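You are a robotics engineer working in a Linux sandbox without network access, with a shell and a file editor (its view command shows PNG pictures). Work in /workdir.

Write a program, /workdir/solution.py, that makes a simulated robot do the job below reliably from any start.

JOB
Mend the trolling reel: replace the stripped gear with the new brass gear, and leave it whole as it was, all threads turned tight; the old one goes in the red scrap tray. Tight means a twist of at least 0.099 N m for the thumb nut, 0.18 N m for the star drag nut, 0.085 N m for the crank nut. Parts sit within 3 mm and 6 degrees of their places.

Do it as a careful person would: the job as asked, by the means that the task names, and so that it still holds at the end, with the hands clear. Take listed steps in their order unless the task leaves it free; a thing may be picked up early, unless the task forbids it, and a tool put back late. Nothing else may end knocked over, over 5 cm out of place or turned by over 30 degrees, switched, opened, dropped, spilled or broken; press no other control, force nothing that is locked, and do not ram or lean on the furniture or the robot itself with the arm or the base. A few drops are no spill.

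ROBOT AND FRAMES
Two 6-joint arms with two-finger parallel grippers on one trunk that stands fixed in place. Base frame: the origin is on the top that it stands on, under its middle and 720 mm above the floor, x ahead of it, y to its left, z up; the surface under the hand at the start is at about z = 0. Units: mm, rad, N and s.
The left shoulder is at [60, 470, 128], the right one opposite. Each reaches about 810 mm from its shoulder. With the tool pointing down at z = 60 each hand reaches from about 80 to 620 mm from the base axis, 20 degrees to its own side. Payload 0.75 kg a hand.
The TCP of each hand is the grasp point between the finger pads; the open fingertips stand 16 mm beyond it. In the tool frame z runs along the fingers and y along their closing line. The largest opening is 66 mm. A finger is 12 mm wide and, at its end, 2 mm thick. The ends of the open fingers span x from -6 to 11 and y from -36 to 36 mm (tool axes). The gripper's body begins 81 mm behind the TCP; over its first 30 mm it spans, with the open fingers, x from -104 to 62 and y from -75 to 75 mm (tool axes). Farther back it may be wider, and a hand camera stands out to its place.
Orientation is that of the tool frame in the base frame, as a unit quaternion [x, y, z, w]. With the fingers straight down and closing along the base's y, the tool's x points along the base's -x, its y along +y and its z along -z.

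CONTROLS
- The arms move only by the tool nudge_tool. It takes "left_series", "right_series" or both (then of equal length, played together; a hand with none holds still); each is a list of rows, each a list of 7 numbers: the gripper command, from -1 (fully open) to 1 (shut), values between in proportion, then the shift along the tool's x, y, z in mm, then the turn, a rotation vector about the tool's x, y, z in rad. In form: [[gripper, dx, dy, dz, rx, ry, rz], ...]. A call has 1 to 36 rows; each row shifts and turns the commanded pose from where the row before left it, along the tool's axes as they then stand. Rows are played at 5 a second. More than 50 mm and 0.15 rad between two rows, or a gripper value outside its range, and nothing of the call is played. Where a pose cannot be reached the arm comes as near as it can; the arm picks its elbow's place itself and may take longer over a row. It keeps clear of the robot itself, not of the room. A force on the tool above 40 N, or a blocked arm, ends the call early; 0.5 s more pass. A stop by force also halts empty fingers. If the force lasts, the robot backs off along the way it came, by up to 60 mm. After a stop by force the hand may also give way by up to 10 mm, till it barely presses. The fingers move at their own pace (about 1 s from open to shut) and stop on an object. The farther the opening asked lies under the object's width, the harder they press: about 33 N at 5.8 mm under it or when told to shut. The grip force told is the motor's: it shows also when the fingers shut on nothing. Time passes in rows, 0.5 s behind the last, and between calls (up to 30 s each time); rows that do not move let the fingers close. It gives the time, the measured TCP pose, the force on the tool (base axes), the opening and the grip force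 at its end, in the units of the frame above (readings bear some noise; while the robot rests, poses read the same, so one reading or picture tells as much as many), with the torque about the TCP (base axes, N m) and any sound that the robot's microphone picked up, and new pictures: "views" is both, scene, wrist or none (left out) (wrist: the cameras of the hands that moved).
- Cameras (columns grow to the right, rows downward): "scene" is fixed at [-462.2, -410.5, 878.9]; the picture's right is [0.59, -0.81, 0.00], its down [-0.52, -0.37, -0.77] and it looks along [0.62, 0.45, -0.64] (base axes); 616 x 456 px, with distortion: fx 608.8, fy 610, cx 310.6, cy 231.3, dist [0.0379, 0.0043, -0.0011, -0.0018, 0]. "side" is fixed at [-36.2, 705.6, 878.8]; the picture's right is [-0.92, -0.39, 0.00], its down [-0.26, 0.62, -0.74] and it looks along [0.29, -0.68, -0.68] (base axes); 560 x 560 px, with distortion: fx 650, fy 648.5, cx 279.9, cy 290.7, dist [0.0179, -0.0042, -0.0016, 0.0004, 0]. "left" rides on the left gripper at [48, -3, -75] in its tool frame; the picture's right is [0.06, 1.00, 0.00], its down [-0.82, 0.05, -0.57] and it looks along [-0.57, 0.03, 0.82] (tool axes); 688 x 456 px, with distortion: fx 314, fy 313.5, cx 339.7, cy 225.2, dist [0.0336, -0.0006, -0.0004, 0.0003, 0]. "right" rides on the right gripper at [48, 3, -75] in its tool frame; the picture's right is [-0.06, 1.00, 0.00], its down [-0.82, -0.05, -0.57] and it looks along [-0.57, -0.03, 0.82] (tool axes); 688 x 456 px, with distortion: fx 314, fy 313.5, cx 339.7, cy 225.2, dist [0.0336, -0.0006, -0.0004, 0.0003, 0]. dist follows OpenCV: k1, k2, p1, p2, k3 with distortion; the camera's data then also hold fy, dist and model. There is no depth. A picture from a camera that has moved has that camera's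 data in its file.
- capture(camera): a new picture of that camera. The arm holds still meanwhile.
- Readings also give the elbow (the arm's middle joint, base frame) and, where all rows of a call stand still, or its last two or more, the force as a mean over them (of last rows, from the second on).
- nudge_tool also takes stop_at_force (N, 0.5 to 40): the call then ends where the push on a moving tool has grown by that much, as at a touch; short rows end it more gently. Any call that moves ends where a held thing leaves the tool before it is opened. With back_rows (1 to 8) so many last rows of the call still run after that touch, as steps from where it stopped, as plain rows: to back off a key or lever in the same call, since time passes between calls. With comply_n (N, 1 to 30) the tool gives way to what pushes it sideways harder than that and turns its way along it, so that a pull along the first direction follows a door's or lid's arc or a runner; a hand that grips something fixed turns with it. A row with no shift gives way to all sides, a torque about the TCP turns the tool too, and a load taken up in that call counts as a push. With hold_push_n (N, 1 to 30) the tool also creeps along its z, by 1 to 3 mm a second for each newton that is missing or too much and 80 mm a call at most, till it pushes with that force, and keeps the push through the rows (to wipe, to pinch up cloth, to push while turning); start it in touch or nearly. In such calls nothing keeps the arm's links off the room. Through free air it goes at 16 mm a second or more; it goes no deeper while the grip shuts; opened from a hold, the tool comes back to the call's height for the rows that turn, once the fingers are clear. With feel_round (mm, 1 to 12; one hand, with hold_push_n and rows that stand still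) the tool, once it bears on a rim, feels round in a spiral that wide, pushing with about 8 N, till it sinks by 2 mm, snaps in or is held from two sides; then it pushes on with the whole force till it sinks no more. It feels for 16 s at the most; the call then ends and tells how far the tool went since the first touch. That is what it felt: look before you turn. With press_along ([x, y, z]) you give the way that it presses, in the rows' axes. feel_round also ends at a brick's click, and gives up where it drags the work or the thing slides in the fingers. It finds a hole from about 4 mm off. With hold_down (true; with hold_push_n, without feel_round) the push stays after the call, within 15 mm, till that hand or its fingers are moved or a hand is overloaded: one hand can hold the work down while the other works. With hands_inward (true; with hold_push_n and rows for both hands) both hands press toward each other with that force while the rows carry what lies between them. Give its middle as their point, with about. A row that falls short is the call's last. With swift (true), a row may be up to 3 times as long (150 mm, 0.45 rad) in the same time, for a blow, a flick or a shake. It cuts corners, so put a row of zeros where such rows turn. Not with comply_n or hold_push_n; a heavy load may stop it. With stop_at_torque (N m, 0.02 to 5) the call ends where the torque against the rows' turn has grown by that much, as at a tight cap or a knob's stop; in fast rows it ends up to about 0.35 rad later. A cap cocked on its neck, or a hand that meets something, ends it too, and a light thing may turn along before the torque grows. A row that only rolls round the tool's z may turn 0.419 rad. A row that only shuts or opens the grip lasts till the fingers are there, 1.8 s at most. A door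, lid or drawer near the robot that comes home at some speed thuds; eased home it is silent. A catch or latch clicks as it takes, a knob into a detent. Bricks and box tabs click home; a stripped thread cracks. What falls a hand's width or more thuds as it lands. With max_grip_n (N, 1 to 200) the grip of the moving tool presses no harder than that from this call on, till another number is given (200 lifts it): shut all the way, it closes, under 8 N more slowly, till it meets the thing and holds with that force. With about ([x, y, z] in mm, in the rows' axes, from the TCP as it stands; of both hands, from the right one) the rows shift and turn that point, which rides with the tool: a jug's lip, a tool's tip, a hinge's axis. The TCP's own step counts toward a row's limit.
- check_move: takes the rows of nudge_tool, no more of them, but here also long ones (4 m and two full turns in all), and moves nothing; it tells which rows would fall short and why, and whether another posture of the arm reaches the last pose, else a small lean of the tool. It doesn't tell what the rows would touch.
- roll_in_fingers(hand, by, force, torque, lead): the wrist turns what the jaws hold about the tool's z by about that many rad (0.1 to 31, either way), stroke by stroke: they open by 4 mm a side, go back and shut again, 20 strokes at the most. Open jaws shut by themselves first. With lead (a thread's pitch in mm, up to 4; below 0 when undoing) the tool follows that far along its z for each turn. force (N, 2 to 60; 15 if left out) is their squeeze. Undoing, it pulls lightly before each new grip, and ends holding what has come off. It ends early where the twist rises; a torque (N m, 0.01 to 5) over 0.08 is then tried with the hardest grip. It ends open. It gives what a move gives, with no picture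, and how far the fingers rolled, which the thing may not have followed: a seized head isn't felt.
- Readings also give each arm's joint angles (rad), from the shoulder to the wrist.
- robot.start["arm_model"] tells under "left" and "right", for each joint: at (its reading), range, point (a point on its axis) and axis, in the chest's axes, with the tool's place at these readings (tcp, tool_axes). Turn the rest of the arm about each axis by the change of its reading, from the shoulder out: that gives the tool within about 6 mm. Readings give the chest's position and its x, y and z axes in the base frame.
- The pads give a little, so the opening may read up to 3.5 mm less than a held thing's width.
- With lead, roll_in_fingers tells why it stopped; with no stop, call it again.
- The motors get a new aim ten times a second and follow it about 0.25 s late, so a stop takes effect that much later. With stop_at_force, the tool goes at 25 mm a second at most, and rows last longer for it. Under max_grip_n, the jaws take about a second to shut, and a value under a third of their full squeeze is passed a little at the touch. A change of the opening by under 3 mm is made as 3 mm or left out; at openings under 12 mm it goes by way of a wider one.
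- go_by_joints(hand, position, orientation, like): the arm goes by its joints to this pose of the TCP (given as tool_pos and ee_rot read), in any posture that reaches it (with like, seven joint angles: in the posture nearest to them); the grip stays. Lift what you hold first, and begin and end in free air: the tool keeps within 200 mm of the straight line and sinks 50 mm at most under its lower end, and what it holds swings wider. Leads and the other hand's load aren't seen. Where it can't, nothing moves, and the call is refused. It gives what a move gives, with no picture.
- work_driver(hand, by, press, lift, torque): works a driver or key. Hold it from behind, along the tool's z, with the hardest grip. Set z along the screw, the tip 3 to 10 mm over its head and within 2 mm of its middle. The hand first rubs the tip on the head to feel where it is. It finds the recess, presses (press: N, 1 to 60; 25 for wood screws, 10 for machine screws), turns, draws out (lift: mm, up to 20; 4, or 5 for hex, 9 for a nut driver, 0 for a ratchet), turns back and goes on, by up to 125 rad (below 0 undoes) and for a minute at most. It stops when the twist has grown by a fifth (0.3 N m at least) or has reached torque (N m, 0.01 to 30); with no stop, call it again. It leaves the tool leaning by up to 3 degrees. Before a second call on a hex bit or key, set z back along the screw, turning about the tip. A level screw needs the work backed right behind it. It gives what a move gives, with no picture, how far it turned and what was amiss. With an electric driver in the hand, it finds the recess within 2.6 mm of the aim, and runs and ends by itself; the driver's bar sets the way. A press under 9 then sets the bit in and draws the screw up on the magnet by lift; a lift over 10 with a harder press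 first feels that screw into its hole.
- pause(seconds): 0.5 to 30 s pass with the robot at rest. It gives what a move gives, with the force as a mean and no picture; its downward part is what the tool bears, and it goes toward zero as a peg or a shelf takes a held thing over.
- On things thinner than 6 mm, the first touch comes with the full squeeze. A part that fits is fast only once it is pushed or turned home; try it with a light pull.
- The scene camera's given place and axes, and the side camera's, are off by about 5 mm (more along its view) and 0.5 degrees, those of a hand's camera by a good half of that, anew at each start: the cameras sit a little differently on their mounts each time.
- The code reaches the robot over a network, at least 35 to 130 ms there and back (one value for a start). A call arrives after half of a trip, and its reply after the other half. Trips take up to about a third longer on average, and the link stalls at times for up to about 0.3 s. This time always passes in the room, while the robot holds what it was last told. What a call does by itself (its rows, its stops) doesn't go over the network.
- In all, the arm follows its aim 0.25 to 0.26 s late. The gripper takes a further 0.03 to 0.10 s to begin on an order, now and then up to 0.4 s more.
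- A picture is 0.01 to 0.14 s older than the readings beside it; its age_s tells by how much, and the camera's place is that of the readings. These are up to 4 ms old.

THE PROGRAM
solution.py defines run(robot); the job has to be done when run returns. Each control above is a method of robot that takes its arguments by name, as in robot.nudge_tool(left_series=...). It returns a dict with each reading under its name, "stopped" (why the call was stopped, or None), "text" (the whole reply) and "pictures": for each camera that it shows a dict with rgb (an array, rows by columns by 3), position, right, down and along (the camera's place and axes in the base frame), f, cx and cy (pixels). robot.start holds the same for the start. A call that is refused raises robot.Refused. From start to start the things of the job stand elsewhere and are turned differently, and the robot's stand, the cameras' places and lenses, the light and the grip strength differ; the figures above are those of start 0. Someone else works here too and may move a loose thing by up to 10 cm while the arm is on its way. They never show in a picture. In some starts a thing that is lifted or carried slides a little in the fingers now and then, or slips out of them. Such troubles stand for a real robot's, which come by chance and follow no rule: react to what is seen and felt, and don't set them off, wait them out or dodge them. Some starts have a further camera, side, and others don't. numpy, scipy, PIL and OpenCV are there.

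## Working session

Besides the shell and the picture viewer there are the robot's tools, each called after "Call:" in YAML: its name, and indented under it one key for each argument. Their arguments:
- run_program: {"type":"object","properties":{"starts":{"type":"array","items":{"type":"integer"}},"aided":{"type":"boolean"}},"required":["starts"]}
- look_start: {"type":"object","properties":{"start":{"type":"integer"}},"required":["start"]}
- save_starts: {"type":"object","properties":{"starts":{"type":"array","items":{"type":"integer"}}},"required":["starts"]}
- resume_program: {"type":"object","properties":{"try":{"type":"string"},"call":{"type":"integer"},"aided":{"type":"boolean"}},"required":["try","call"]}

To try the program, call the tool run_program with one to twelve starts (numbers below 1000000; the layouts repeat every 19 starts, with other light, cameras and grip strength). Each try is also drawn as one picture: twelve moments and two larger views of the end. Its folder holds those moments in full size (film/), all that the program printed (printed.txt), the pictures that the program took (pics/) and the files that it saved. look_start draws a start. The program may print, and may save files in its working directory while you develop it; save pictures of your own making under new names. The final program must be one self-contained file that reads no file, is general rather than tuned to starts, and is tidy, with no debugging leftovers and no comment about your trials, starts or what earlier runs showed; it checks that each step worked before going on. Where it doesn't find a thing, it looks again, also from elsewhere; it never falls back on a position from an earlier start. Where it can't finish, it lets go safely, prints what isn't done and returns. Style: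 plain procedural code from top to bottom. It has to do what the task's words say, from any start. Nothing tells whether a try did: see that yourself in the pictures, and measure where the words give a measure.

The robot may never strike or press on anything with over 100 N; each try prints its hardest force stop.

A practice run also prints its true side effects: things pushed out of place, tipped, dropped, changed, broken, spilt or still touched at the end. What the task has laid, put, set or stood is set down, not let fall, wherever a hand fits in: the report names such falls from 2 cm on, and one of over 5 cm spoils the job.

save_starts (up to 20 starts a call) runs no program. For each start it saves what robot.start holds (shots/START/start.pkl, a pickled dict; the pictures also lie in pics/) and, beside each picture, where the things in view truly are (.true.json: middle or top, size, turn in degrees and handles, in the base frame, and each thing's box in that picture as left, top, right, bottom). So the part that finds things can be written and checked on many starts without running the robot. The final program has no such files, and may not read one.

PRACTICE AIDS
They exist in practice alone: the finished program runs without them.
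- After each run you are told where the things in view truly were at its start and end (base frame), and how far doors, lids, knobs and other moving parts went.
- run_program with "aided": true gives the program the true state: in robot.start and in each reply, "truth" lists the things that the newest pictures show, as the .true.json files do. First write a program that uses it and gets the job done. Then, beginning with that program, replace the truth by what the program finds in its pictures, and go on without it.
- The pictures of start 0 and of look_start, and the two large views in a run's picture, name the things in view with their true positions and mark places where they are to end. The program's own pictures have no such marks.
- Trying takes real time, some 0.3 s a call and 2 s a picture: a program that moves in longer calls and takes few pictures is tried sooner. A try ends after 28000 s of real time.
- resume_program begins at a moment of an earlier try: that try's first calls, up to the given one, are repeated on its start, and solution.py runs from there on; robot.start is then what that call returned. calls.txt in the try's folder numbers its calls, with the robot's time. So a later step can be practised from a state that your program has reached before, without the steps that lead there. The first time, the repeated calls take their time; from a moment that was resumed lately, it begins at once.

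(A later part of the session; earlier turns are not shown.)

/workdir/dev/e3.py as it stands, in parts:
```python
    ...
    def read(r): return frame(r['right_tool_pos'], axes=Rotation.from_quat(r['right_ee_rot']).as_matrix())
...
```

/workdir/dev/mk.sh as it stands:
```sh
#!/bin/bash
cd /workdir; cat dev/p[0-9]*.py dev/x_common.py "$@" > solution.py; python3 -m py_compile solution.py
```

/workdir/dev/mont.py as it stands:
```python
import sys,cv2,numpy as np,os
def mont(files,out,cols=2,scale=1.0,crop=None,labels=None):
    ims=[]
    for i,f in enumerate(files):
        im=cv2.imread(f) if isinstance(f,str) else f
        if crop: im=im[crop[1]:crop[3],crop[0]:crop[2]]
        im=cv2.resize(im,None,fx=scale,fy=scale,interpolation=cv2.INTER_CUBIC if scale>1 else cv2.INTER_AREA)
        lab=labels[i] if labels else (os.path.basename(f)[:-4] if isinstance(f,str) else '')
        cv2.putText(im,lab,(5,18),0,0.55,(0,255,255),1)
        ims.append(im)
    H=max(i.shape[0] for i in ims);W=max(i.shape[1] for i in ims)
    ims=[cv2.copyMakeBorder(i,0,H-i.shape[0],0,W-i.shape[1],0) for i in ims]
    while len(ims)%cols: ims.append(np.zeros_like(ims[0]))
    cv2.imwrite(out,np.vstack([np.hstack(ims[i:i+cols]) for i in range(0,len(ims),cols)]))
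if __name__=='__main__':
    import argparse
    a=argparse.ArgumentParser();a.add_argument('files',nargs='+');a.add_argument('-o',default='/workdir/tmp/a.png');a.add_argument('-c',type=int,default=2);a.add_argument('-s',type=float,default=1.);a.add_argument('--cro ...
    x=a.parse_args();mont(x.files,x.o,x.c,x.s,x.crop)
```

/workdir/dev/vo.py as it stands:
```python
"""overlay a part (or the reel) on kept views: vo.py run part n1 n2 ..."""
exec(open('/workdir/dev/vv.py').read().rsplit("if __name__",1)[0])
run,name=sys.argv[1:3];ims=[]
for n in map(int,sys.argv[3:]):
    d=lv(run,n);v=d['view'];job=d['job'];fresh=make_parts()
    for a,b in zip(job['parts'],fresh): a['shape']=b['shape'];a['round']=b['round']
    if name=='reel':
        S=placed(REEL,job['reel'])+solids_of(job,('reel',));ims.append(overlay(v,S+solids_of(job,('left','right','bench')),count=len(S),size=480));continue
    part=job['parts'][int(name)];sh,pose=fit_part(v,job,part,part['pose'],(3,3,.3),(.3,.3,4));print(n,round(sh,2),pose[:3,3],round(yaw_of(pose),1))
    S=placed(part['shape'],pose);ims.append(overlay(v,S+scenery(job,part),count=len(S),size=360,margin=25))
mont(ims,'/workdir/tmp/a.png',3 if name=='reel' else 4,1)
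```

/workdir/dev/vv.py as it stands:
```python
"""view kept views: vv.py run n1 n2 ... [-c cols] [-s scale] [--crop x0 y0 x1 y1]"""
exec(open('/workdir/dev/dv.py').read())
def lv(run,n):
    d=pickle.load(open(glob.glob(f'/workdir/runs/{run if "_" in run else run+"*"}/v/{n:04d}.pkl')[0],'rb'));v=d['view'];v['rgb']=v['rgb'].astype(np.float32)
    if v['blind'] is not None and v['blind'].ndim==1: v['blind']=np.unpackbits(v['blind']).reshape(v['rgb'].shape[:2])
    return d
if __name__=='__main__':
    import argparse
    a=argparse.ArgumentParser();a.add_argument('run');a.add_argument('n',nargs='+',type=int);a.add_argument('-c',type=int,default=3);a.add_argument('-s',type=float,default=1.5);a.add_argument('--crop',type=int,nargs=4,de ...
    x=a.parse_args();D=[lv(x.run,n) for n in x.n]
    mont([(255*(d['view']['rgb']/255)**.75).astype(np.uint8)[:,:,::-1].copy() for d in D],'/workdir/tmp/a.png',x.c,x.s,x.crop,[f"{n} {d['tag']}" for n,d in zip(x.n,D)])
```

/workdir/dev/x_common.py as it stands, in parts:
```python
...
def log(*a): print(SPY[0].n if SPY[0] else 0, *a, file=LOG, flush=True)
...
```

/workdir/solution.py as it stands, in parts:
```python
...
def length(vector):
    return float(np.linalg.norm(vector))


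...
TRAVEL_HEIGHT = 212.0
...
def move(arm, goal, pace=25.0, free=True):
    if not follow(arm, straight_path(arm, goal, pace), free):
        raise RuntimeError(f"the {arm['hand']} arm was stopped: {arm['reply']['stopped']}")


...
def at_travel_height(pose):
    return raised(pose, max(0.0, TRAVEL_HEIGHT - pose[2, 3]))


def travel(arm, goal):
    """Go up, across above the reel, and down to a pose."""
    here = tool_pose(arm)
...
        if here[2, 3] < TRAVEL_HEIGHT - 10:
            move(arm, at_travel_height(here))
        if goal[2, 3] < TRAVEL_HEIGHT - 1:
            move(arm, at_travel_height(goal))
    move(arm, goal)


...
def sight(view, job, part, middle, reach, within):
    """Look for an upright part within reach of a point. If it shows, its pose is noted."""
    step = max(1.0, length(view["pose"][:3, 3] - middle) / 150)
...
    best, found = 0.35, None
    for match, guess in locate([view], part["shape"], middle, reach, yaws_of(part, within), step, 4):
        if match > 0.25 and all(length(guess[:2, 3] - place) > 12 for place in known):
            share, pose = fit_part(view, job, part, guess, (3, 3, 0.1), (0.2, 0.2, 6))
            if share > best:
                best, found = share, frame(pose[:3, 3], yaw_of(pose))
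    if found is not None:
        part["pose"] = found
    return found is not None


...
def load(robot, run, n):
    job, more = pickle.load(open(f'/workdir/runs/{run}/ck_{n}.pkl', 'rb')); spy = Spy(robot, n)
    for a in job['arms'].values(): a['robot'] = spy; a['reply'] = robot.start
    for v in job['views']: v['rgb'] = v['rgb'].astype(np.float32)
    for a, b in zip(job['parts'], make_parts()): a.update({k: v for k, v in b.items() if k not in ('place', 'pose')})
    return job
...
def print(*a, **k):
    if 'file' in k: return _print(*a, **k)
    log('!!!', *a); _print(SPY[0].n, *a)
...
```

```bash
cd /workdir && cat > dev/ed.py <<'EOF'
def sub(f,a,b):
    import glob
    f=glob.glob('/workdir/dev/'+f+'*.py')[0]
    s=open(f).read(); assert s.count(a)==1,(f,a,s.count(a)); open(f,'w').write(s.replace(a,b))
EOF
python3 - <<'EOF'
exec(open('/workdir/dev/ed.py').read())
sub('p52','''    known = [other["pose"][:2, 3] for other in job["parts"] if other is not part and other["place"] == "bench"
             and middle[2] < 3]''','''    known = [other["pose"][:2, 3] for other in job["parts"][:-1] if other is not part and other["place"] == "bench"]''')
sub('p42','''    if here[2, 3] < TRAVEL_HEIGHT - 10:
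        move(arm, at_travel_height(here))
    move(arm, at_travel_height(goal))
    if goal[2, 3] < TRAVEL_HEIGHT - 1:
        move(arm, goal)''','''    if length(goal[:2, 3] - here[:2, 3]) > 20:
        if here[2, 3] < TRAVEL_HEIGHT - 10:
            move(arm, at_travel_height(here))
        if goal[2, 3] < TRAVEL_HEIGHT - 1:
            move(arm, at_travel_height(goal))
    move(arm, goal)''')
EOF
cat > dev/undef.py <<'EOF'
import ast,builtins,sys
t=ast.parse(open('/workdir/solution.py').read());names=set(dir(builtins));used={}
for n in ast.walk(t):
    if isinstance(n,(ast.FunctionDef,ast.ClassDef)): names.add(n.name)
    elif isinstance(n,ast.arg): names.add(n.arg)
    elif isinstance(n,ast.alias): names.add((n.asname or n.name).split('.')[0])
    elif isinstance(n,ast.ExceptHandler): names.add(n.name)
    elif isinstance(n,ast.Name):
        if isinstance(n.ctx,ast.Load): used[n.id]=1
        else: names.add(n.id)
print('undefined',[u for u in used if u not in names]);print('unused',[n.name for n in t.body if isinstance(n,ast.FunctionDef) and n.name not in used]+[x.id for n in t.body if isinstance(n,ast.Assign) for x in ast.walk(n.targets[0]) if isinstance(x,ast.Name) and x.id not in used])
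EOF
dev/mk.sh; python3 dev/undef.py
```

```text
undefined []
unused ['snap']
```

Call:
run_program:
  starts: [0,4,9]
  aided: true

```text
start 0: the program ran to its end; ended at 2795 s after 1332 calls; force stops 0; side effects: none; picture: runs/027_start0/film.png
truly, at the start (base frame, mm): new brass gear middle [245.0, -94.0, 8.0], turned -46.0 degrees; reel side cover middle [125.0, -110.0, 100.0], turned -90.0 degrees; reel crank middle [105.0, -110.0, 154.0], turned -90.0 degrees; thumb nut middle [133.0, -79.0, 113.0], turned -90.0 degrees; thumb nut middle [133.0, -141.0, 113.0], turned -90.0 degrees; star drag nut middle [105.0, -112.0, 123.0], turned -90.0 degrees; crank nut middle [105.0, -110.0, 153.0], turned -90.0 degrees; red scrap tray top [137.0, 147.0, 4.0], turned -85.0 degrees; rod handle leaflet middle [444.0, 630.0, 133.0], turned -90.0 degrees; reel leaflet middle [435.0, -146.0, 133.0], turned -107.0 degrees; reel seat middle [176.0, 765.0, 36.0], turned -74.0 degrees; blue trim ring middle [40.0, 633.0, 4.0], turned -121.0 degrees
truly, at the end (base frame, mm): new brass gear middle [105.0, -110.0, 92.0], turned -133.0 degrees; reel side cover middle [125.0, -110.0, 100.0], turned -90.0 degrees; reel crank middle [105.0, -110.0, 154.0], turned -90.0 degrees; thumb nut middle [133.0, -79.0, 113.0], turned 89.0 degrees; thumb nut middle [133.0, -141.0, 113.0], turned 81.0 degrees; star drag nut middle [107.0, -108.0, 123.0], turned 44.0 degrees; crank nut middle [105.0, -110.0, 153.0], turned 96.0 degrees; stripped gear middle [138.0, 147.0, 12.0], turned -63.0 degrees; red scrap tray top [137.0, 147.0, 4.0], turned -85.0 degrees; rod handle leaflet middle [444.0, 630.0, 133.0], turned -90.0 degrees; reel leaflet middle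 [435.0, -146.0, 133.0], turned -107.0 degrees
484 Trouble: the new gear does not stand where it should.
949 Trouble: the crank nut does not show on the reel.
1003 Trouble: the crank nut is nowhere to be seen.
1057 Trouble: the crank nut is nowhere to be seen.
1111 Trouble: the crank nut is nowhere to be seen.
1165 Trouble: the crank nut is nowhere to be seen.
1219 Trouble: the crank nut is nowhere to be seen.
1273 Trouble: the crank nut is nowhere to be seen.
1327 Trouble: the crank nut is nowhere to be seen.
1327 Stopped: giving up on the crank nut. Not done: refit crank nut

start 4: the program ran to its end; ended at 2011 s after 963 calls; force stops 0; side effects: none; picture: runs/027_start4/film.png
truly, at the start (base frame, mm): new brass gear middle [118.0, -158.0, 8.0], turned -82.0 degrees; reel side cover middle [125.0, -10.0, 100.0], turned -90.0 degrees; reel crank middle [105.0, -10.0, 154.0], turned -90.0 degrees; thumb nut middle [133.0, 21.0, 113.0], turned -90.0 degrees; thumb nut middle [133.0, -41.0, 113.0], turned -90.0 degrees; star drag nut middle [105.0, -12.0, 123.0], turned -90.0 degrees; crank nut middle [105.0, -10.0, 153.0], turned -90.0 degrees; red scrap tray top [89.0, 164.0, 4.0], turned -76.0 degrees; reel leaflet middle [445.0, -77.0, 133.0], turned -79.0 degrees; red scrap tray middle [89.0, 164.0, 13.0], turned -76.0 degrees
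truly, at the end (base frame, mm): new brass gear middle [105.0, -10.0, 92.0], turned -23.0 degrees; reel side cover middle [125.0, -10.0, 100.0], turned -91.0 degrees; reel crank middle [105.0, -10.0, 154.0], turned -89.0 degrees; thumb nut middle [133.0, 21.0, 113.0], turned 98.0 degrees; thumb nut middle [133.0, -41.0, 113.0], turned -60.0 degrees; star drag nut middle [107.0, -8.0, 123.0], turned 45.0 degrees; crank nut middle [105.0, -10.0, 153.0], turned 64.0 degrees; stripped gear middle [88.0, 164.0, 12.0], turned 100.0 degrees; red scrap tray top [89.0, 164.0, 4.0], turned -76.0 degrees; rod handle leaflet middle [444.0, 730.0, 133.0], turned -90.0 degrees
824 Trouble: the crank does not stand where it should.
958 The reel is mended, and the old gear is in the scrap tray.

start 9: the program ran to its end; ended at 2503 s after 1201 calls; force stops 0; side effects: none; picture: runs/027_start9/film.png
truly, at the start (base frame, mm): new brass gear middle [16.0, -96.0, 8.0], turned 19.0 degrees; reel side cover middle [125.0, -10.0, 100.0], turned -90.0 degrees; reel crank middle [105.0, -10.0, 154.0], turned -90.0 degrees; thumb nut middle [133.0, 21.0, 113.0], turned -90.0 degrees; thumb nut middle [133.0, -41.0, 113.0], turned -90.0 degrees; star drag nut middle [105.0, -12.0, 123.0], turned -90.0 degrees; crank nut middle [105.0, -10.0, 153.0], turned -90.0 degrees; red scrap tray top [39.0, 210.0, 4.0], turned -90.0 degrees; reel leaflet middle [326.0, -116.0, 133.0], turned -92.0 degrees; red scrap tray middle [39.0, 210.0, 13.0], turned -90.0 degrees
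truly, at the end (base frame, mm): new brass gear middle [105.0, -10.0, 92.0], turned 68.0 degrees; reel side cover middle [125.0, -10.0, 100.0], turned -91.0 degrees; reel crank middle [105.0, -10.0, 154.0], turned -90.0 degrees; thumb nut middle [133.0, 21.0, 113.0], turned 72.0 degrees; thumb nut middle [133.0, -41.0, 113.0], turned 41.0 degrees; star drag nut middle [107.0, -8.0, 123.0], turned 44.0 degrees; crank nut middle [105.0, -10.0, 153.0], turned 56.0 degrees; stripped gear middle [39.0, 210.0, 12.0], turned 91.0 degrees; red scrap tray top [39.0, 210.0, 4.0], turned -90.0 degrees; reel leaflet middle [326.0, -116.0, 133.0], turned -92.0 degrees; rod handle leaflet middle [444.0, 730.0, 133.0], turned -90.0 degrees
911 Trouble: the crank nut does not show on the reel.
965 Trouble: the crank nut is nowhere to be seen.
998 Trouble: the crank nut does not show on the reel.
1052 Trouble: the crank nut is nowhere to be seen.
1106 Trouble: the crank nut is nowhere to be seen.
1160 Trouble: the crank nut is nowhere to be seen.
1195 The reel is mended, and the old gear is in the scrap tray.
```

```bash
cd /workdir; for s in 0 4 9; do echo == $s; stat -c '%w %y' runs/027_start$s/log.txt | sed 's/\.[0-9]* +0000//g'; grep -E "CHECKPOINT|friction|twists|leaflet" runs/027_start$s/log.txt | cut -c1-170; done
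```

```text
== 0
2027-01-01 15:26:08 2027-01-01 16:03:46
35    friction 0.033
35 leaflet [ 340. -115.    0.] yaw -17.5 lean 0.0 tray [134.3 170.9  -0. ] yaw 91.9 lean 0.0 gear [245.8 -93.7   0. ] yaw -0.0 lean 0.0
35 CHECKPOINT survey
104 CHECKPOINT park crank nut t 195.1 15:28
126 CHECKPOINT park crank t 236.6 15:29
217 CHECKPOINT park star drag nut t 418.3 15:31
289 CHECKPOINT park thumb nut t 575.0 15:34
361 CHECKPOINT park thumb nut t 733.1 15:36
389 CHECKPOINT park side cover t 791.1 15:37
474 CHECKPOINT scrap old gear t 955.6 15:39
529 CHECKPOINT refit new gear t 1064.1 15:41
569 CHECKPOINT refit side cover t 1141.3 15:42
642    twists 25/14.0 24/14.0 21/14.0 19/14.0
645 CHECKPOINT refit thumb nut t 1338.8 15:45
719    twists 16/13.8 26/13.8 28/13.8 25/13.8
722 CHECKPOINT refit thumb nut t 1537.4 15:48
827    twists 23/50.4 27/50.4 32/50.4 35/50.4
830 CHECKPOINT refit star drag nut t 1796.5 15:52
879 CHECKPOINT refit crank t 1887.0 15:53
946    twists 23/16.1 23/16.1 25/16.1 18/16.1
== 4
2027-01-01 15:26:04 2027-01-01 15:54:52
35    friction 0.023
35 leaflet [340. -75.   0.] yaw 10.0 lean 0.0 tray [ 90. 180.   0.] yaw 10.0 lean 0.0 gear [ 118.7 -153.5    0. ] yaw -0.0 lean 0.0
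35 CHECKPOINT survey
114 CHECKPOINT park crank nut t 213.0 15:29
141 CHECKPOINT park crank t 263.0 15:29
231 CHECKPOINT park star drag nut t 441.5 15:32
302 CHECKPOINT park thumb nut t 593.7 15:34
383 CHECKPOINT park thumb nut t 764.2 15:36
415 CHECKPOINT park side cover t 824.1 15:37
475 CHECKPOINT scrap old gear t 928.5 15:39
519 CHECKPOINT refit new gear t 1020.4 15:40
557 CHECKPOINT refit side cover t 1090.5 15:41
629    twists 16/14.0 18/14.0 19/14.0 25/14.0
632 CHECKPOINT refit thumb nut t 1271.9 15:44
717    twists 26/13.7 25/13.7 24/13.7 19/13.7
720 CHECKPOINT refit thumb nut t 1480.5 15:47
812    twists 21/50.3 24/50.3 28/50.3 34/50.3 39/50.3
815 CHECKPOINT refit star drag nut t 1705.4 15:50
882 CHECKPOINT refit crank t 1819.8 15:52
955    twists 13/16.0 12/16.0 17/16.0 20/16.0 16/16.0 19/16.0
958 CHECKPOINT refit crank nut t 1998.2 15:54
== 9
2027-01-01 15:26:07 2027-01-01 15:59:47
35    friction 0.026
35 leaflet [ 220. -110.    0.] yaw -2.5 lean 0.0 tray [ 38.  210.3  -0. ] yaw 89.2 lean 0.0 gear [ 13.5 -95.6   0. ] yaw -0.0 lean 0.0
35 CHECKPOINT survey
114 CHECKPOINT park crank nut t 217.7 15:29
137 CHECKPOINT park crank t 259.7 15:29
226 CHECKPOINT park star drag nut t 441.0 15:32
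297 CHECKPOINT park thumb nut t 596.2 15:34
375 CHECKPOINT park thumb nut t 766.1 15:36
401 CHECKPOINT park side cover t 817.8 15:37
461 CHECKPOINT scrap old gear t 928.7 15:39
503 CHECKPOINT refit new gear t 1019.8 15:40
537 CHECKPOINT refit side cover t 1083.2 15:41
612    twists 17/14.0 16/14.0 23/14.0 18/14.0 24/14.0
615 CHECKPOINT refit thumb nut t 1267.5 15:43
686    twists 12/14.0 23/14.0 25/14.0 27/14.0
689 CHECKPOINT refit thumb nut t 1447.7 15:46
782    twists 8/50.3 28/50.3 37/50.3 40/50.3
785 CHECKPOINT refit star drag nut t 1675.9 15:50
821 CHECKPOINT refit crank t 1742.1 15:50
908    twists 20/16.0 17/16.0 18/16.0 17/16.0
995    twists 28/16.0 35/16.0 35/16.0 32/16.4
1192    twists 18/16.4 38/16.4 36/16.4 32/16.4
1195 CHECKPOINT refit crank nut t 2484.0 15:59
```

View /workdir/runs/027_start4/film.png

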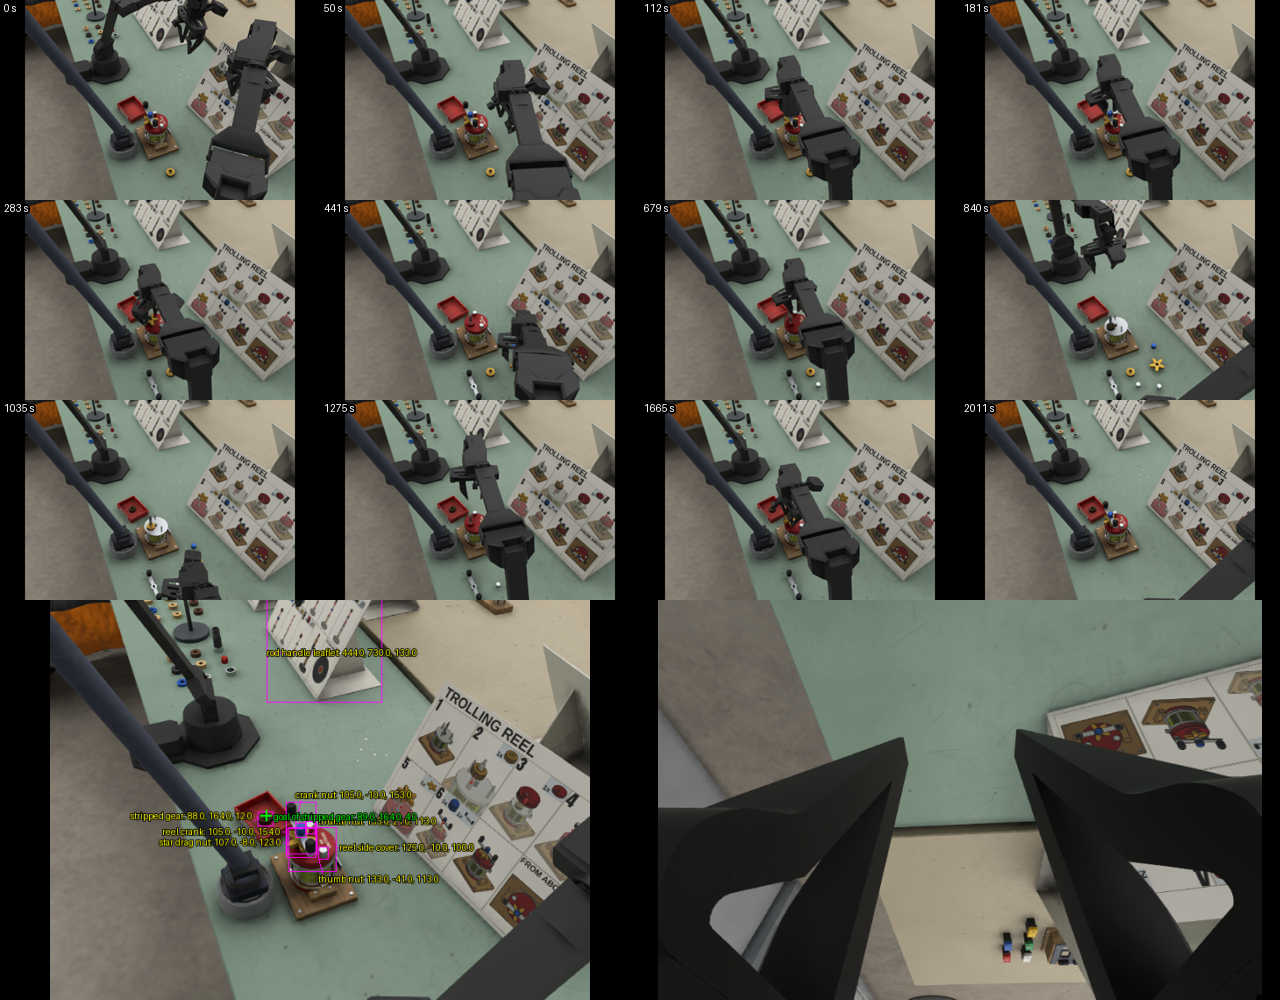

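```bash
cd /workdir; awk '$1>=946 && $1<=958' runs/027_start0/log.txt | cut -c1-170; awk '$1>=476 && $1<=500' runs/027_start0/log.txt | grep -v " cal " | cut -c1-170; echo; awk '$1>=816 && $1<=882' runs/027_start4/log.txt | grep -v " cal " | cut -c1-170
```

```text
946    twists 23/16.1 23/16.1 25/16.1 18/16.1
946 < tighten 9 True
947 < screw_down 42 None
947 > check_seated crank nut right
949    cal True 0.78 413 [-0.4  0.5 -0.5  0.2  0.1  0.1] err [-0.3  0.2  0.4  0.6  2.8 -5.5] [9.7 0.8 0.4] [ 0.1 -0.  -0.2 -0.2 -0.2 -0. ]
949    fit crank nut 0.39 22 [ 106.  -110.1  144.7] yaw 67.3 lean 0.0 by [ 0.  -0.1 -0.3] T [105.0, -110.0] z145.0 yaw 96.0 tilt 0
949    on pin False match 0.72
949 !!! Trouble: the crank nut does not show on the reel.
949 > free_hand
952 < free_hand 3
952 > search crank nut
955    cal True 0.75 374 [-0.5 -0.   0.1 -0.1 -0.   0.1] err [-0.2  0.2  0.3  0.5  2.9 -5.5] [9.7 0.8 0.4] [ 0.1 -0.  -0.2 -0.2 -0.2 -0. ]
955    fit crank nut 0.36 14 [ 105.9 -110.1  144.2] yaw 67.3 lean 0.0 by [-0.1 -0.1 -0.8] T [105.0, -110.0] z145.0 yaw 96.0 tilt 0
955    on pin False match 0.79
958    cal True 0.76 369 [-0.6 -0.8  1.  -0.3  0.  -0. ] err [-0.2  0.2  0.1  0.5  3.3 -5.4] [9.6 0.6 0.5] [ 0.1 -0.  -0.2 -0.2 -0.2 -0. ]
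958    locate [(0.7, [119.0, -6.0], 67), (0.6, [127.0, 35.0], 67)]
958    fit crank nut 0.00 0 [118.7  -5.8   0. ] yaw 67.3 lean 0.0 by [0. 0. 0.] T [105.0, -110.0] z145.0 yaw 96.0 tilt 0
958    fit crank nut 0.00 0 [127.3  34.6   0. ] yaw 67.3 lean 0.0 by [0. 0. 0.] T [105.0, -110.0] z145.0 yaw 96.0 tilt 0
958    fit crank nut 0.00 0 [112.4  13.4   0. ] yaw 67.3 lean 0.0 by [0. 0. 0.] T [105.0, -110.0] z145.0 yaw 96.0 tilt 0
958    fit crank nut 0.00 0 [131.5  13.4   0. ] yaw 67.3 lean 0.0 by [0. 0. 0.] T [105.0, -110.0] z145.0 yaw 96.0 tilt 0
476 > pick_up new gear right
481    locate [(0.86, [246.0, -96.0], 90), (-1.0, [231.0, -109.0], 90)]
481    fit new gear 0.79 87 [245.9 -94.4  -0. ] yaw 90.0 lean 0.0 by [-0.1  1.3 -0. ] T [245.0, -94.0] z0.0 yaw -46.0 tilt 0
483    settle 2 [1.  0.  0.7] z 24.0
484    locate [(0.0, [254.0, -86.0], 90), (-1.0, [238.0, -102.0], 90)]
484 !!! Trouble: the new gear does not stand where it should.
484 > free_hand
487 < free_hand 3
487 > search new gear
491    locate [(0.78, [295.0, -35.0], 90), (0.27, [427.0, -169.0], 90)]
491    fit new gear 0.89 32 [295.4 -34.3   0. ] yaw 90.0 lean 0.0 by [0.1 0.2 0. ] T [295.0, -34.0] z0.0 yaw -43.0 tilt 0
491    fit new gear 0.11 9 [ 426.3 -168.9   -0. ] yaw 90.0 lean 0.0 by [-1.1 -0.2 -0. ] T [295.0, -34.0] z0.0 yaw -43.0 tilt 0
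491    fit new gear 0.06 9 [ 329.9 -269.3   -0. ] yaw 90.0 lean 0.0 by [-1.1 -0.1 -0. ] T [295.0, -34.0] z0.0 yaw -43.0 tilt 0
491 < search 4 bench [295.4 -34.3   0. ] yaw 90.0 lean 0.0
491 > pick_up new gear right
496    locate [(0.79, [298.0, -35.0], 90), (-1.0, [280.0, -49.0], 90)]
496    fit new gear 0.82 90 [298.4 -34.2   0. ] yaw 90.0 lean 0.0 by [0.3 0.7 0. ] T [295.0, -34.0] z0.0 yaw -43.0 tilt 0
498    settle 2 [0.4 1.4 0.2] z 22.6
499    locate [(0.76, [296.0, -34.0], 90), (-1.0, [290.0, -42.0], 90)]
499    fit new gear 0.69 102 [297.  -33.3   0.1] yaw 90.0 lean 0.1 by [0.6 0.9 0. ] T [295.0, -34.0] z0.0 yaw -43.0 tilt 0

821    locate [(0.63, [48.0, -182.0], 0), (-1.0, [32.0, -197.0], -18)]
821    fit crank 0.68 125 [  48.6 -182.1    0.7] yaw -0.2 lean 0.4 by [ 0.7 -0.3 -0.1] T [47.0, -184.0] z0.0 yaw -90.0 tilt 0
823    settle 2 [0.5 0.9 0.6] z 40.8
824    locate [(0.14, [56.0, -189.0], 6), (-1.0, [41.0, -190.0], -18)]
824 !!! Trouble: the crank does not stand where it should.
824 > free_hand
827 < free_hand 3
827 > search crank
831    locate [(0.78, [59.0, -242.0], 0), (0.42, [-28.0, -17.0], 18)]
831    fit crank 0.75 78 [  59.4 -241.9   -0. ] yaw 0.6 lean 0.0 by [-0.   0.4 -0. ] T [58.0, -246.0] z0.0 yaw -90.0 tilt 0
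831    fit crank 0.17 14 [-29.7 -12.6   0. ] yaw 16.2 lean 0.0 by [-1.4  4.3  0. ] T [58.0, -246.0] z0.0 yaw -90.0 tilt 0
831    fit crank 0.28 16 [41.5 19.6  0. ] yaw 17.7 lean 0.0 by [0.9 1.  0. ] T [58.0, -246.0] z0.0 yaw -90.0 tilt 0
831 < search 4 bench [  59.4 -241.9   -0. ] yaw 0.6 lean 0.0
831 > pick_up crank right
836    locate [(0.62, [59.0, -242.0], 1), (-1.0, [44.0, -257.0], -17)]
836    fit crank 0.68 112 [  59.8 -241.8   -0. ] yaw 0.9 lean 0.2 by [ 0.7  0.2 -0. ] T [58.0, -246.0] z0.0 yaw -90.0 tilt 0
838    settle 2 [0.7 0.7 0.8] z 40.3
839    locate [(0.63, [59.0, -243.0], 1), (-1.0, [52.0, -250.0], -17)]
839    fit crank 0.75 171 [  59.2 -243.3   -0.1] yaw 0.4 lean 0.3 by [ 0.3 -0.4 -0.1] T [58.0, -246.0] z0.0 yaw -90.0 tilt 0
844    settle 4 [0.6 0.8 0.4] z 3.6
845    grip t 1755.0 tip [  59.6 -240.3    3.8] yaw 90.5 lean 0.4 w 18.3 33.2 F [0.3, -0.1, -0.3] Tz -0.02 q6 0.05
846 < pick_up 15 None
846 > put_on crank right
849    fit crank 0.84 254 [ 91.2  -4.8 190. ] yaw 5.1 lean 1.1 by [0.  0.7 0.3] T [90.0, -8.0] z188.0 yaw -85.0 tilt 1
849    held True [ 2.2 -0.1  3.6] [ 0.2  0.1 -4.8] moved [ 0.1  0.7  0.3 -0.5 -0.2  4.9] w 18.3
856    settle 7 [0.5 0.1 0.1] z 160.7
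857    fit crank 0.85 251 [105.6  -6.1 157. ] yaw 0.0 lean 0.2 by [0.1 0.6 0.6] T [105.0, -10.0] z156.0 yaw -90.0 tilt 0
857    held True [ 2.4 -0.   3.4] [ 0.3  0.5 -4.9] moved [ 0.   0.6  0.6 -0.8 -0.3  5. ] w 18.3
857 > slide_down crank right
858    push to 150.4 t 1780.8 tip [106.6  -5.3 149.5] yaw 84.9 lean 0.4 w 18.3 33.2 F [-0.1, -6.6, -6.6] Tz -0.03 q6 0.03
858 < slide_down 1 True
863    settle 5 [0.4 1.1 0.1] z 151.5
864    fit crank 0.82 242 [106.   -6.5 148.7] yaw -0.0 lean 0.4 by [0.1 0.6 0.6] T [105.0, -10.0] z147.0 yaw -90.0 tilt 1
864    held True [ 2.4 -0.   3.4] [ 0.3  0.5 -5. ] moved [ 0.   0.6  0.6 -0.9 -0.3  5.1] w 18.3
865    swing -9.0 -> -8.4 t 1791.9 tip [105.8  -4.3 143.7] yaw 85.0 lean 0.7 w 18.3 33.4 F [-2.1, -18.1, -7.0] Tz 0.03 q6 0.02
865 > slide_down crank right
866    push to 137.4 t 1793.8 tip [106.1  -3.4 141.7] yaw 85.0 lean 1.0 w 18.3 32.9 F [-0.1, -1.2, 0.9] Tz 0.0 q6 0.03
867    swing -5.0 -> 0.0 t 1795.6 tip [106.1  -3.4 141.7] yaw 85.0 lean 1.0 w 18.3 33.8 F [-1.4, -7.9, 3.2] Tz -0.01 q6 0.03
870    push to 137.4 t 1800.5 tip [106.1  -3.4 141.6] yaw 85.0 lean 1.1 w 18.3 33.1 F [-0.6, 9.7, 7.6] Tz 0.01 q6 0.03
871    swing -5.0 -> -0.0 t 1802.3 tip [106.2  -3.4 141.6] yaw 85.1 lean 1.0 w 18.3 32.9 F [-1.7, -8.2, 3.4] Tz 0.0 q6 0.02
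874    push to 137.4 t 1807.2 tip [106.2  -3.4 141.7] yaw 84.9 lean 0.8 w 18.3 33.0 F [-0.2, 1.6, 2.7] Tz -0.01 q6 0.03
875    swing -5.0 -> -0.1 t 1809.0 tip [106.2  -3.4 141.6] yaw 85.0 lean 0.7 w 18.3 33.5 F [-1.8, -18.6, -0.5] Tz 0.01 q6 0.03
878    push to 137.4 t 1814.0 tip [106.2  -3.5 141.6] yaw 85.0 lean 1.1 w 18.3 33.0 F [-1.1, -11.8, -4.7] Tz -0.04 q6 0.02
878 < slide_down 13 True
880 < put_on 34 None
880 > check_seated crank right
882    fit crank 0.78 172 [106.2  -5.8 137.6] yaw 0.6 lean 0.2 by [0.2 0.2 0.6] T [105.0, -10.0] z137.0 yaw -89.0 tilt 0
882    on pin True match 0.68
882 < check_seated 2 None
882 CHECKPOINT refit crank t 1819.8 15:52
882 > pick_up crank nut right
```

```bash
cd /workdir && ls runs/027_start0/v | tr '\n' ' ' | tail -c 1500 | head -c 300; python3 dev/vo.py 027_start0 0 949 && cp tmp/a.png tmp/b.png && python3 dev/vv.py 027_start0 949 -c 1 -s 2 && python3 dev/mont.py tmp/a.png tmp/b.png -o tmp/a.png
```

```text
6.pkl 0499.pkl 0506.pkl 0513.pkl 0518.pkl 0529.pkl 0535.pkl 0538.pkl 0546.pkl 0554.pkl 0561.pkl 0569.pkl 0575.pkl 0577.pkl 0585.pkl 0590.pkl 0645.pkl 0651.pkl 0654.pkl 0663.pkl 0671.pkl 0722.pkl 0728.pkl 0732.pkl 0741.pkl 0747.pkl 0754.pkl 0765.pkl 0772.pkl 0778.pkl 0785.pkl 0792.pkl 0798.pkl 0812.p949 0.43 [ 105.93 -110.36  145.24] 67.3
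```

View /workdir/tmp/a.png

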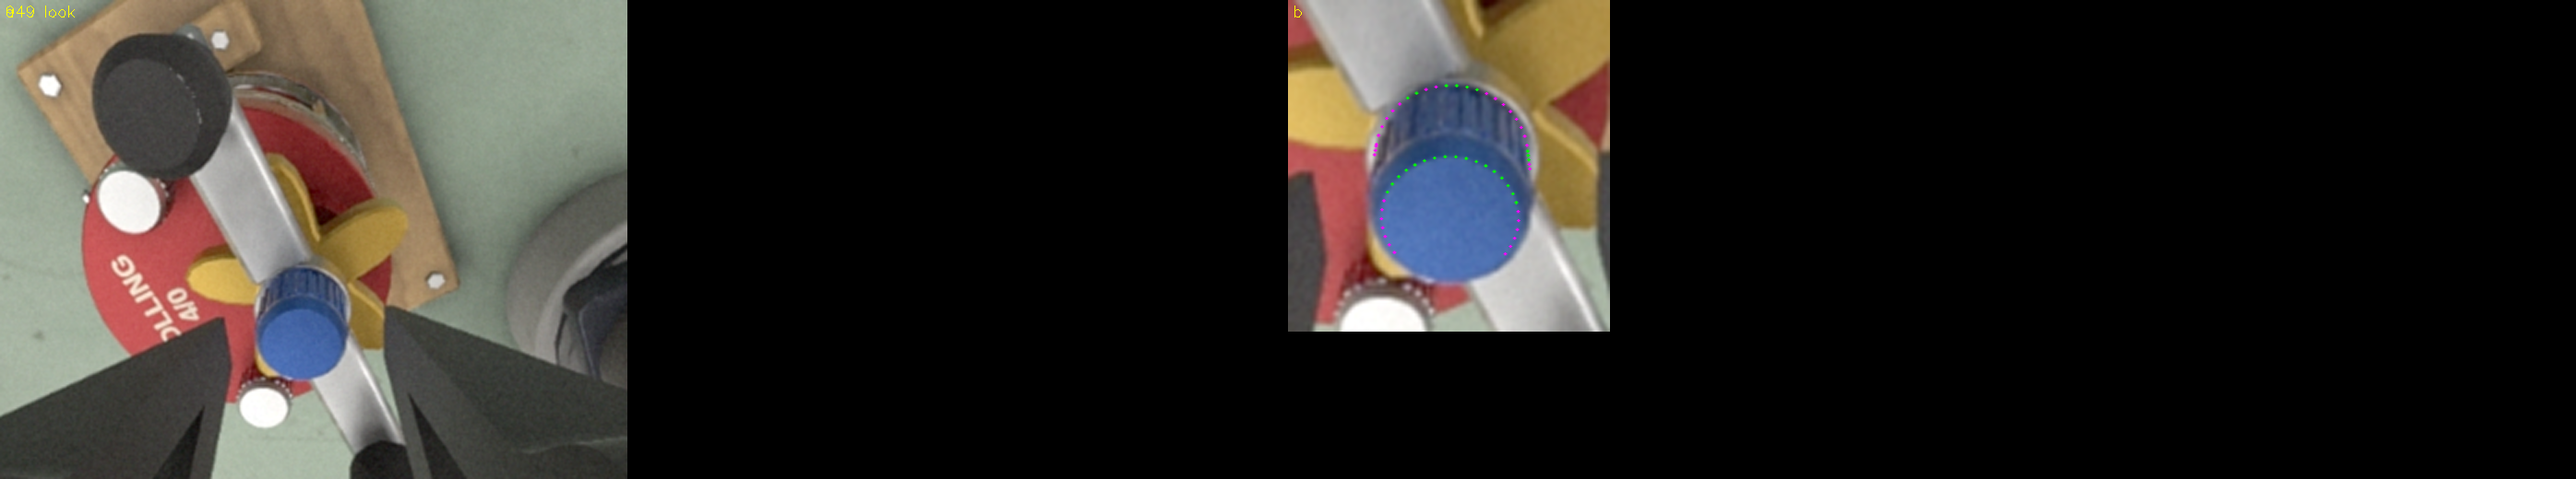

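```bash
cd /workdir && cat > dev/stats.py <<'EOF'
import re,sys,glob,collections,numpy as np
pin=collections.defaultdict(list);held=collections.defaultdict(list);sight=collections.defaultdict(list);false=collections.defaultdict(list)
for f in sorted(sum([glob.glob(f'/workdir/runs/{r}*/log.txt') for r in sys.argv[1:]],[])):
    L=open(f).read().split('\n');fit=None;loc=None
    for i,l in enumerate(L):
        m=re.match(r'\d+\s+locate \[\(([-\d.]+)',l)
        if m: loc=float(m[1]);first=True;continue
        m=re.match(r'(\d+)\s+fit ([a-z ]+) ([\d.]+) (\d+) \[\s*([-\d.]+)\s+([-\d.]+)\s+([-\d.]+)\s*\].*?(?:T \[([-\d.]+), ([-\d.]+)\] z([-\d.]+) yaw ([-\d.]+).*)?$',l)
        if not m: continue
        name,share=m[2],float(m[3]);n=L[i+1]
        if 'on pin' in n: pin[name].append((float(n.split()[-1]),share,float(m[7])-float(m[10]) if m[10] else np.nan))
        elif ' held ' in n: held[name].append((share,float(m[7])-float(m[10]) if m[10] else np.nan))
        elif m[8]:
            d=np.hypot(float(m[5])-float(m[8]),float(m[6])-float(m[9]))
            (sight if d<(30 if 'cover' in name else 12) and abs(float(m[10]))<6 else false)[name].append((loc if first else 0,share));first=False
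def show(t,D):
    print(t)
    for k,v in D.items():
        v=np.array(v);print('  %-14s n=%3d'%(k,len(v)),*['| '+' '.join('%.2f'%x for x in np.nanpercentile(v[:,j],[0,10,50,90,100])) for j in range(v.shape[1])])
show('pin: match share dz',pin);show('held: share dz',held);show('sight: match share',sight);show('false: match share',false)
EOF
python3 dev/stats.py 027; for s in 0 4 9; do awk '/> put_on (thumb|star|crank nut)/{p=1} /> start_thread/{if(p)print last; p=0} / fit /{last=$0} /< check_seated/{print last}' runs/027_start$s/log.txt | grep -E "nut" | sed 's/ lean.*T /  T /' | cut -c1-120; done
```

```text
pin: match share dz
  crank          n= 12 | 0.66 0.66 0.71 0.76 0.76 | 0.78 0.80 0.84 0.88 0.90 | 0.10 0.22 0.55 0.80 0.80
  star drag nut  n= 57 | 0.77 0.80 0.83 0.86 0.87 | 0.52 0.56 0.70 0.80 0.84 | -1.10 -0.50 -0.30 0.30 0.40
  side cover     n= 12 | 0.71 0.71 0.75 0.90 0.90 | 0.85 0.85 0.90 0.91 0.92 | -0.30 -0.30 -0.20 0.10 0.20
  new gear       n=  3 | 0.64 0.65 0.69 0.69 0.69 | 0.61 0.62 0.66 0.68 0.68 | -0.50 -0.48 -0.40 -0.00 0.10
  thumb nut      n=  6 | 0.88 0.88 0.89 0.91 0.92 | 0.96 0.96 1.00 1.00 1.00 | -0.90 -0.90 -0.50 0.00 0.10
  crank nut      n= 18 | 0.72 0.76 0.80 0.82 0.83 | 0.19 0.22 0.34 0.46 0.48 | -1.30 -0.80 -0.55 0.33 0.50
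held: share dz
  crank nut      n= 10 | 0.54 0.55 0.60 0.65 0.71 | -1.80 -1.53 -0.75 -0.13 0.50
  crank          n= 13 | 0.82 0.82 0.85 0.88 0.90 | 0.10 0.50 1.10 2.00 2.40
  star drag nut  n= 12 | 0.67 0.69 0.85 0.89 0.89 | -1.80 -1.43 -0.30 0.37 0.50
  thumb nut      n= 18 | 0.47 0.74 0.95 1.00 1.00 | -2.20 -1.13 -0.40 0.82 2.60
  side cover     n= 12 | 0.78 0.79 0.83 0.88 0.89 | -1.50 -0.16 1.05 1.40 1.40
  old gear       n=  4 | 0.41 0.42 0.44 0.52 0.55 | 0.50 0.50 0.95 1.68 1.80
  new gear       n=  9 | 0.63 0.64 0.71 0.76 0.81 | -3.80 -3.32 -0.50 1.70 2.10
sight: match share
  scrap tray     n= 10 | 0.00 0.23 0.62 0.85 0.86 | 0.00 0.30 0.47 0.56 0.81
  new gear       n= 11 | 0.76 0.78 0.86 0.88 0.88 | 0.61 0.68 0.74 0.89 0.95
  crank nut      n=  9 | 0.83 0.85 0.89 0.91 0.92 | 0.64 0.66 0.81 0.85 0.85
  crank          n= 11 | 0.62 0.63 0.65 0.75 0.78 | 0.68 0.68 0.77 0.81 0.84
  star drag nut  n=  9 | 0.87 0.88 0.89 0.90 0.91 | 0.64 0.67 0.73 0.76 0.77
  thumb nut      n= 18 | 0.83 0.84 0.86 0.90 0.91 | 0.75 0.75 1.00 1.00 1.00
  side cover     n=  9 | 0.85 0.85 0.86 0.92 0.93 | 0.84 0.84 0.88 0.92 0.92
  old gear       n=  6 | 0.85 0.85 0.86 0.89 0.89 | 0.51 0.52 0.56 0.59 0.60
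false: match share
  scrap tray     n= 28 | 0.00 0.00 0.34 0.62 0.79 | 0.00 0.00 0.00 0.27 0.57
  new gear       n= 20 | 0.00 0.00 0.00 0.56 0.61 | 0.00 0.00 0.00 0.11 0.16
  crank nut      n=236 | 0.00 0.00 0.00 0.66 0.74 | 0.00 0.00 0.00 0.11 0.29
  crank          n=  2 | 0.00 0.00 0.00 0.00 0.00 | 0.17 0.18 0.23 0.27 0.28
590    fit thumb nut 0.85 18 [133.7 -79.3 115.8] yaw -110.1  T [133.0, -78.0] z117.0 yaw 81.0 tilt 1
645    fit thumb nut 1.00 22 [133.9 -78.9 103.1] yaw 66.4  T [133.0, -79.0] z104.0 yaw 89.0 tilt 0
671    fit thumb nut 0.95 21 [ 133.5 -141.1  116.4] yaw -109.7  T [133.0, -141.0] z116.0 yaw 90.0 tilt 1
722    fit thumb nut 1.00 22 [ 133.8 -140.8  103.7] yaw 57.2  T [133.0, -141.0] z104.0 yaw 81.0 tilt 0
754    fit star drag nut 0.88 210 [ 106.2 -109.9  146.5] yaw -125.9  T [106.0, -108.0] z146.0 yaw 54.0 tilt 1
830    fit star drag nut 0.68 134 [ 106.  -110.2  115.4] yaw 79.9  T [107.0, -108.0] z116.0 yaw 44.0 tilt 0
899    fit crank nut 0.60 24 [ 105.5 -110.5  156.2] yaw -104.7  T [105.0, -110.0] z157.0 yaw 83.0 tilt 1
581    fit thumb nut 0.47 13 [133.9  24.9 115.6] yaw -110.0  T [133.0, 20.0] z113.0 yaw 93.0 tilt 1
632    fit thumb nut 1.00 26 [134.1  25.  103.1] yaw 73.6  T [133.0, 21.0] z104.0 yaw 98.0 tilt 0
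662    fit thumb nut 0.96 26 [133.7 -36.7 116.9] yaw -109.8  T [133.0, -40.0] z118.0 yaw 76.0 tilt 1
720    fit thumb nut 0.96 25 [134.  -37.2 103.9] yaw -129.6  T [133.0, -41.0] z104.0 yaw -60.0 tilt 0
745    fit star drag nut 0.84 216 [105.9  -6.1 147.2] yaw -125.9  T [106.0, -8.0] z148.0 yaw 54.0 tilt 0
815    fit star drag nut 0.75 166 [106.   -6.1 115.4] yaw 9.1  T [107.0, -8.0] z116.0 yaw 45.0 tilt 0
909    fit crank nut 0.54 26 [105.6  -6.5 155.7] yaw -110.1  T [105.0, -10.0] z157.0 yaw 60.0 tilt 1
958    fit crank nut 0.47 21 [105.9  -6.1 144.3] yaw 86.3  T [105.0, -10.0] z145.0 yaw 64.0 tilt 0
562    fit thumb nut 1.00 21 [129.7  21.1 116.9] yaw -109.7  T [133.0, 21.0] z117.0 yaw 71.0 tilt 1
615    fit thumb nut 1.00 24 [130.1  21.  103.3] yaw 91.9  T [133.0, 21.0] z104.0 yaw 72.0 tilt 0
635    fit thumb nut 0.85 18 [129.8 -40.8 116.3] yaw -109.8  T [133.0, -40.0] z117.0 yaw 68.0 tilt 1
689    fit thumb nut 0.96 23 [130.  -40.9 104.1] yaw 62.9  T [133.0, -41.0] z104.0 yaw 41.0 tilt 0
718    fit star drag nut 0.81 205 [101.9  -9.8 146.9] yaw -126.0  T [106.0, -8.0] z147.0 yaw 54.0 tilt 1
785    fit star drag nut 0.68 153 [102.  -10.3 115.8] yaw 79.6  T [107.0, -8.0] z116.0 yaw 44.0 tilt 0
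853    fit crank nut 0.56 22 [101.8 -10.2 157.6] yaw -104.9  T [105.0, -10.0] z159.0 yaw 58.0 tilt 1
1195    fit crank nut 0.45 19 [102.1 -10.  144.4] yaw -115.0  T [105.0, -10.0] z145.0 yaw 56.0 tilt 0
```

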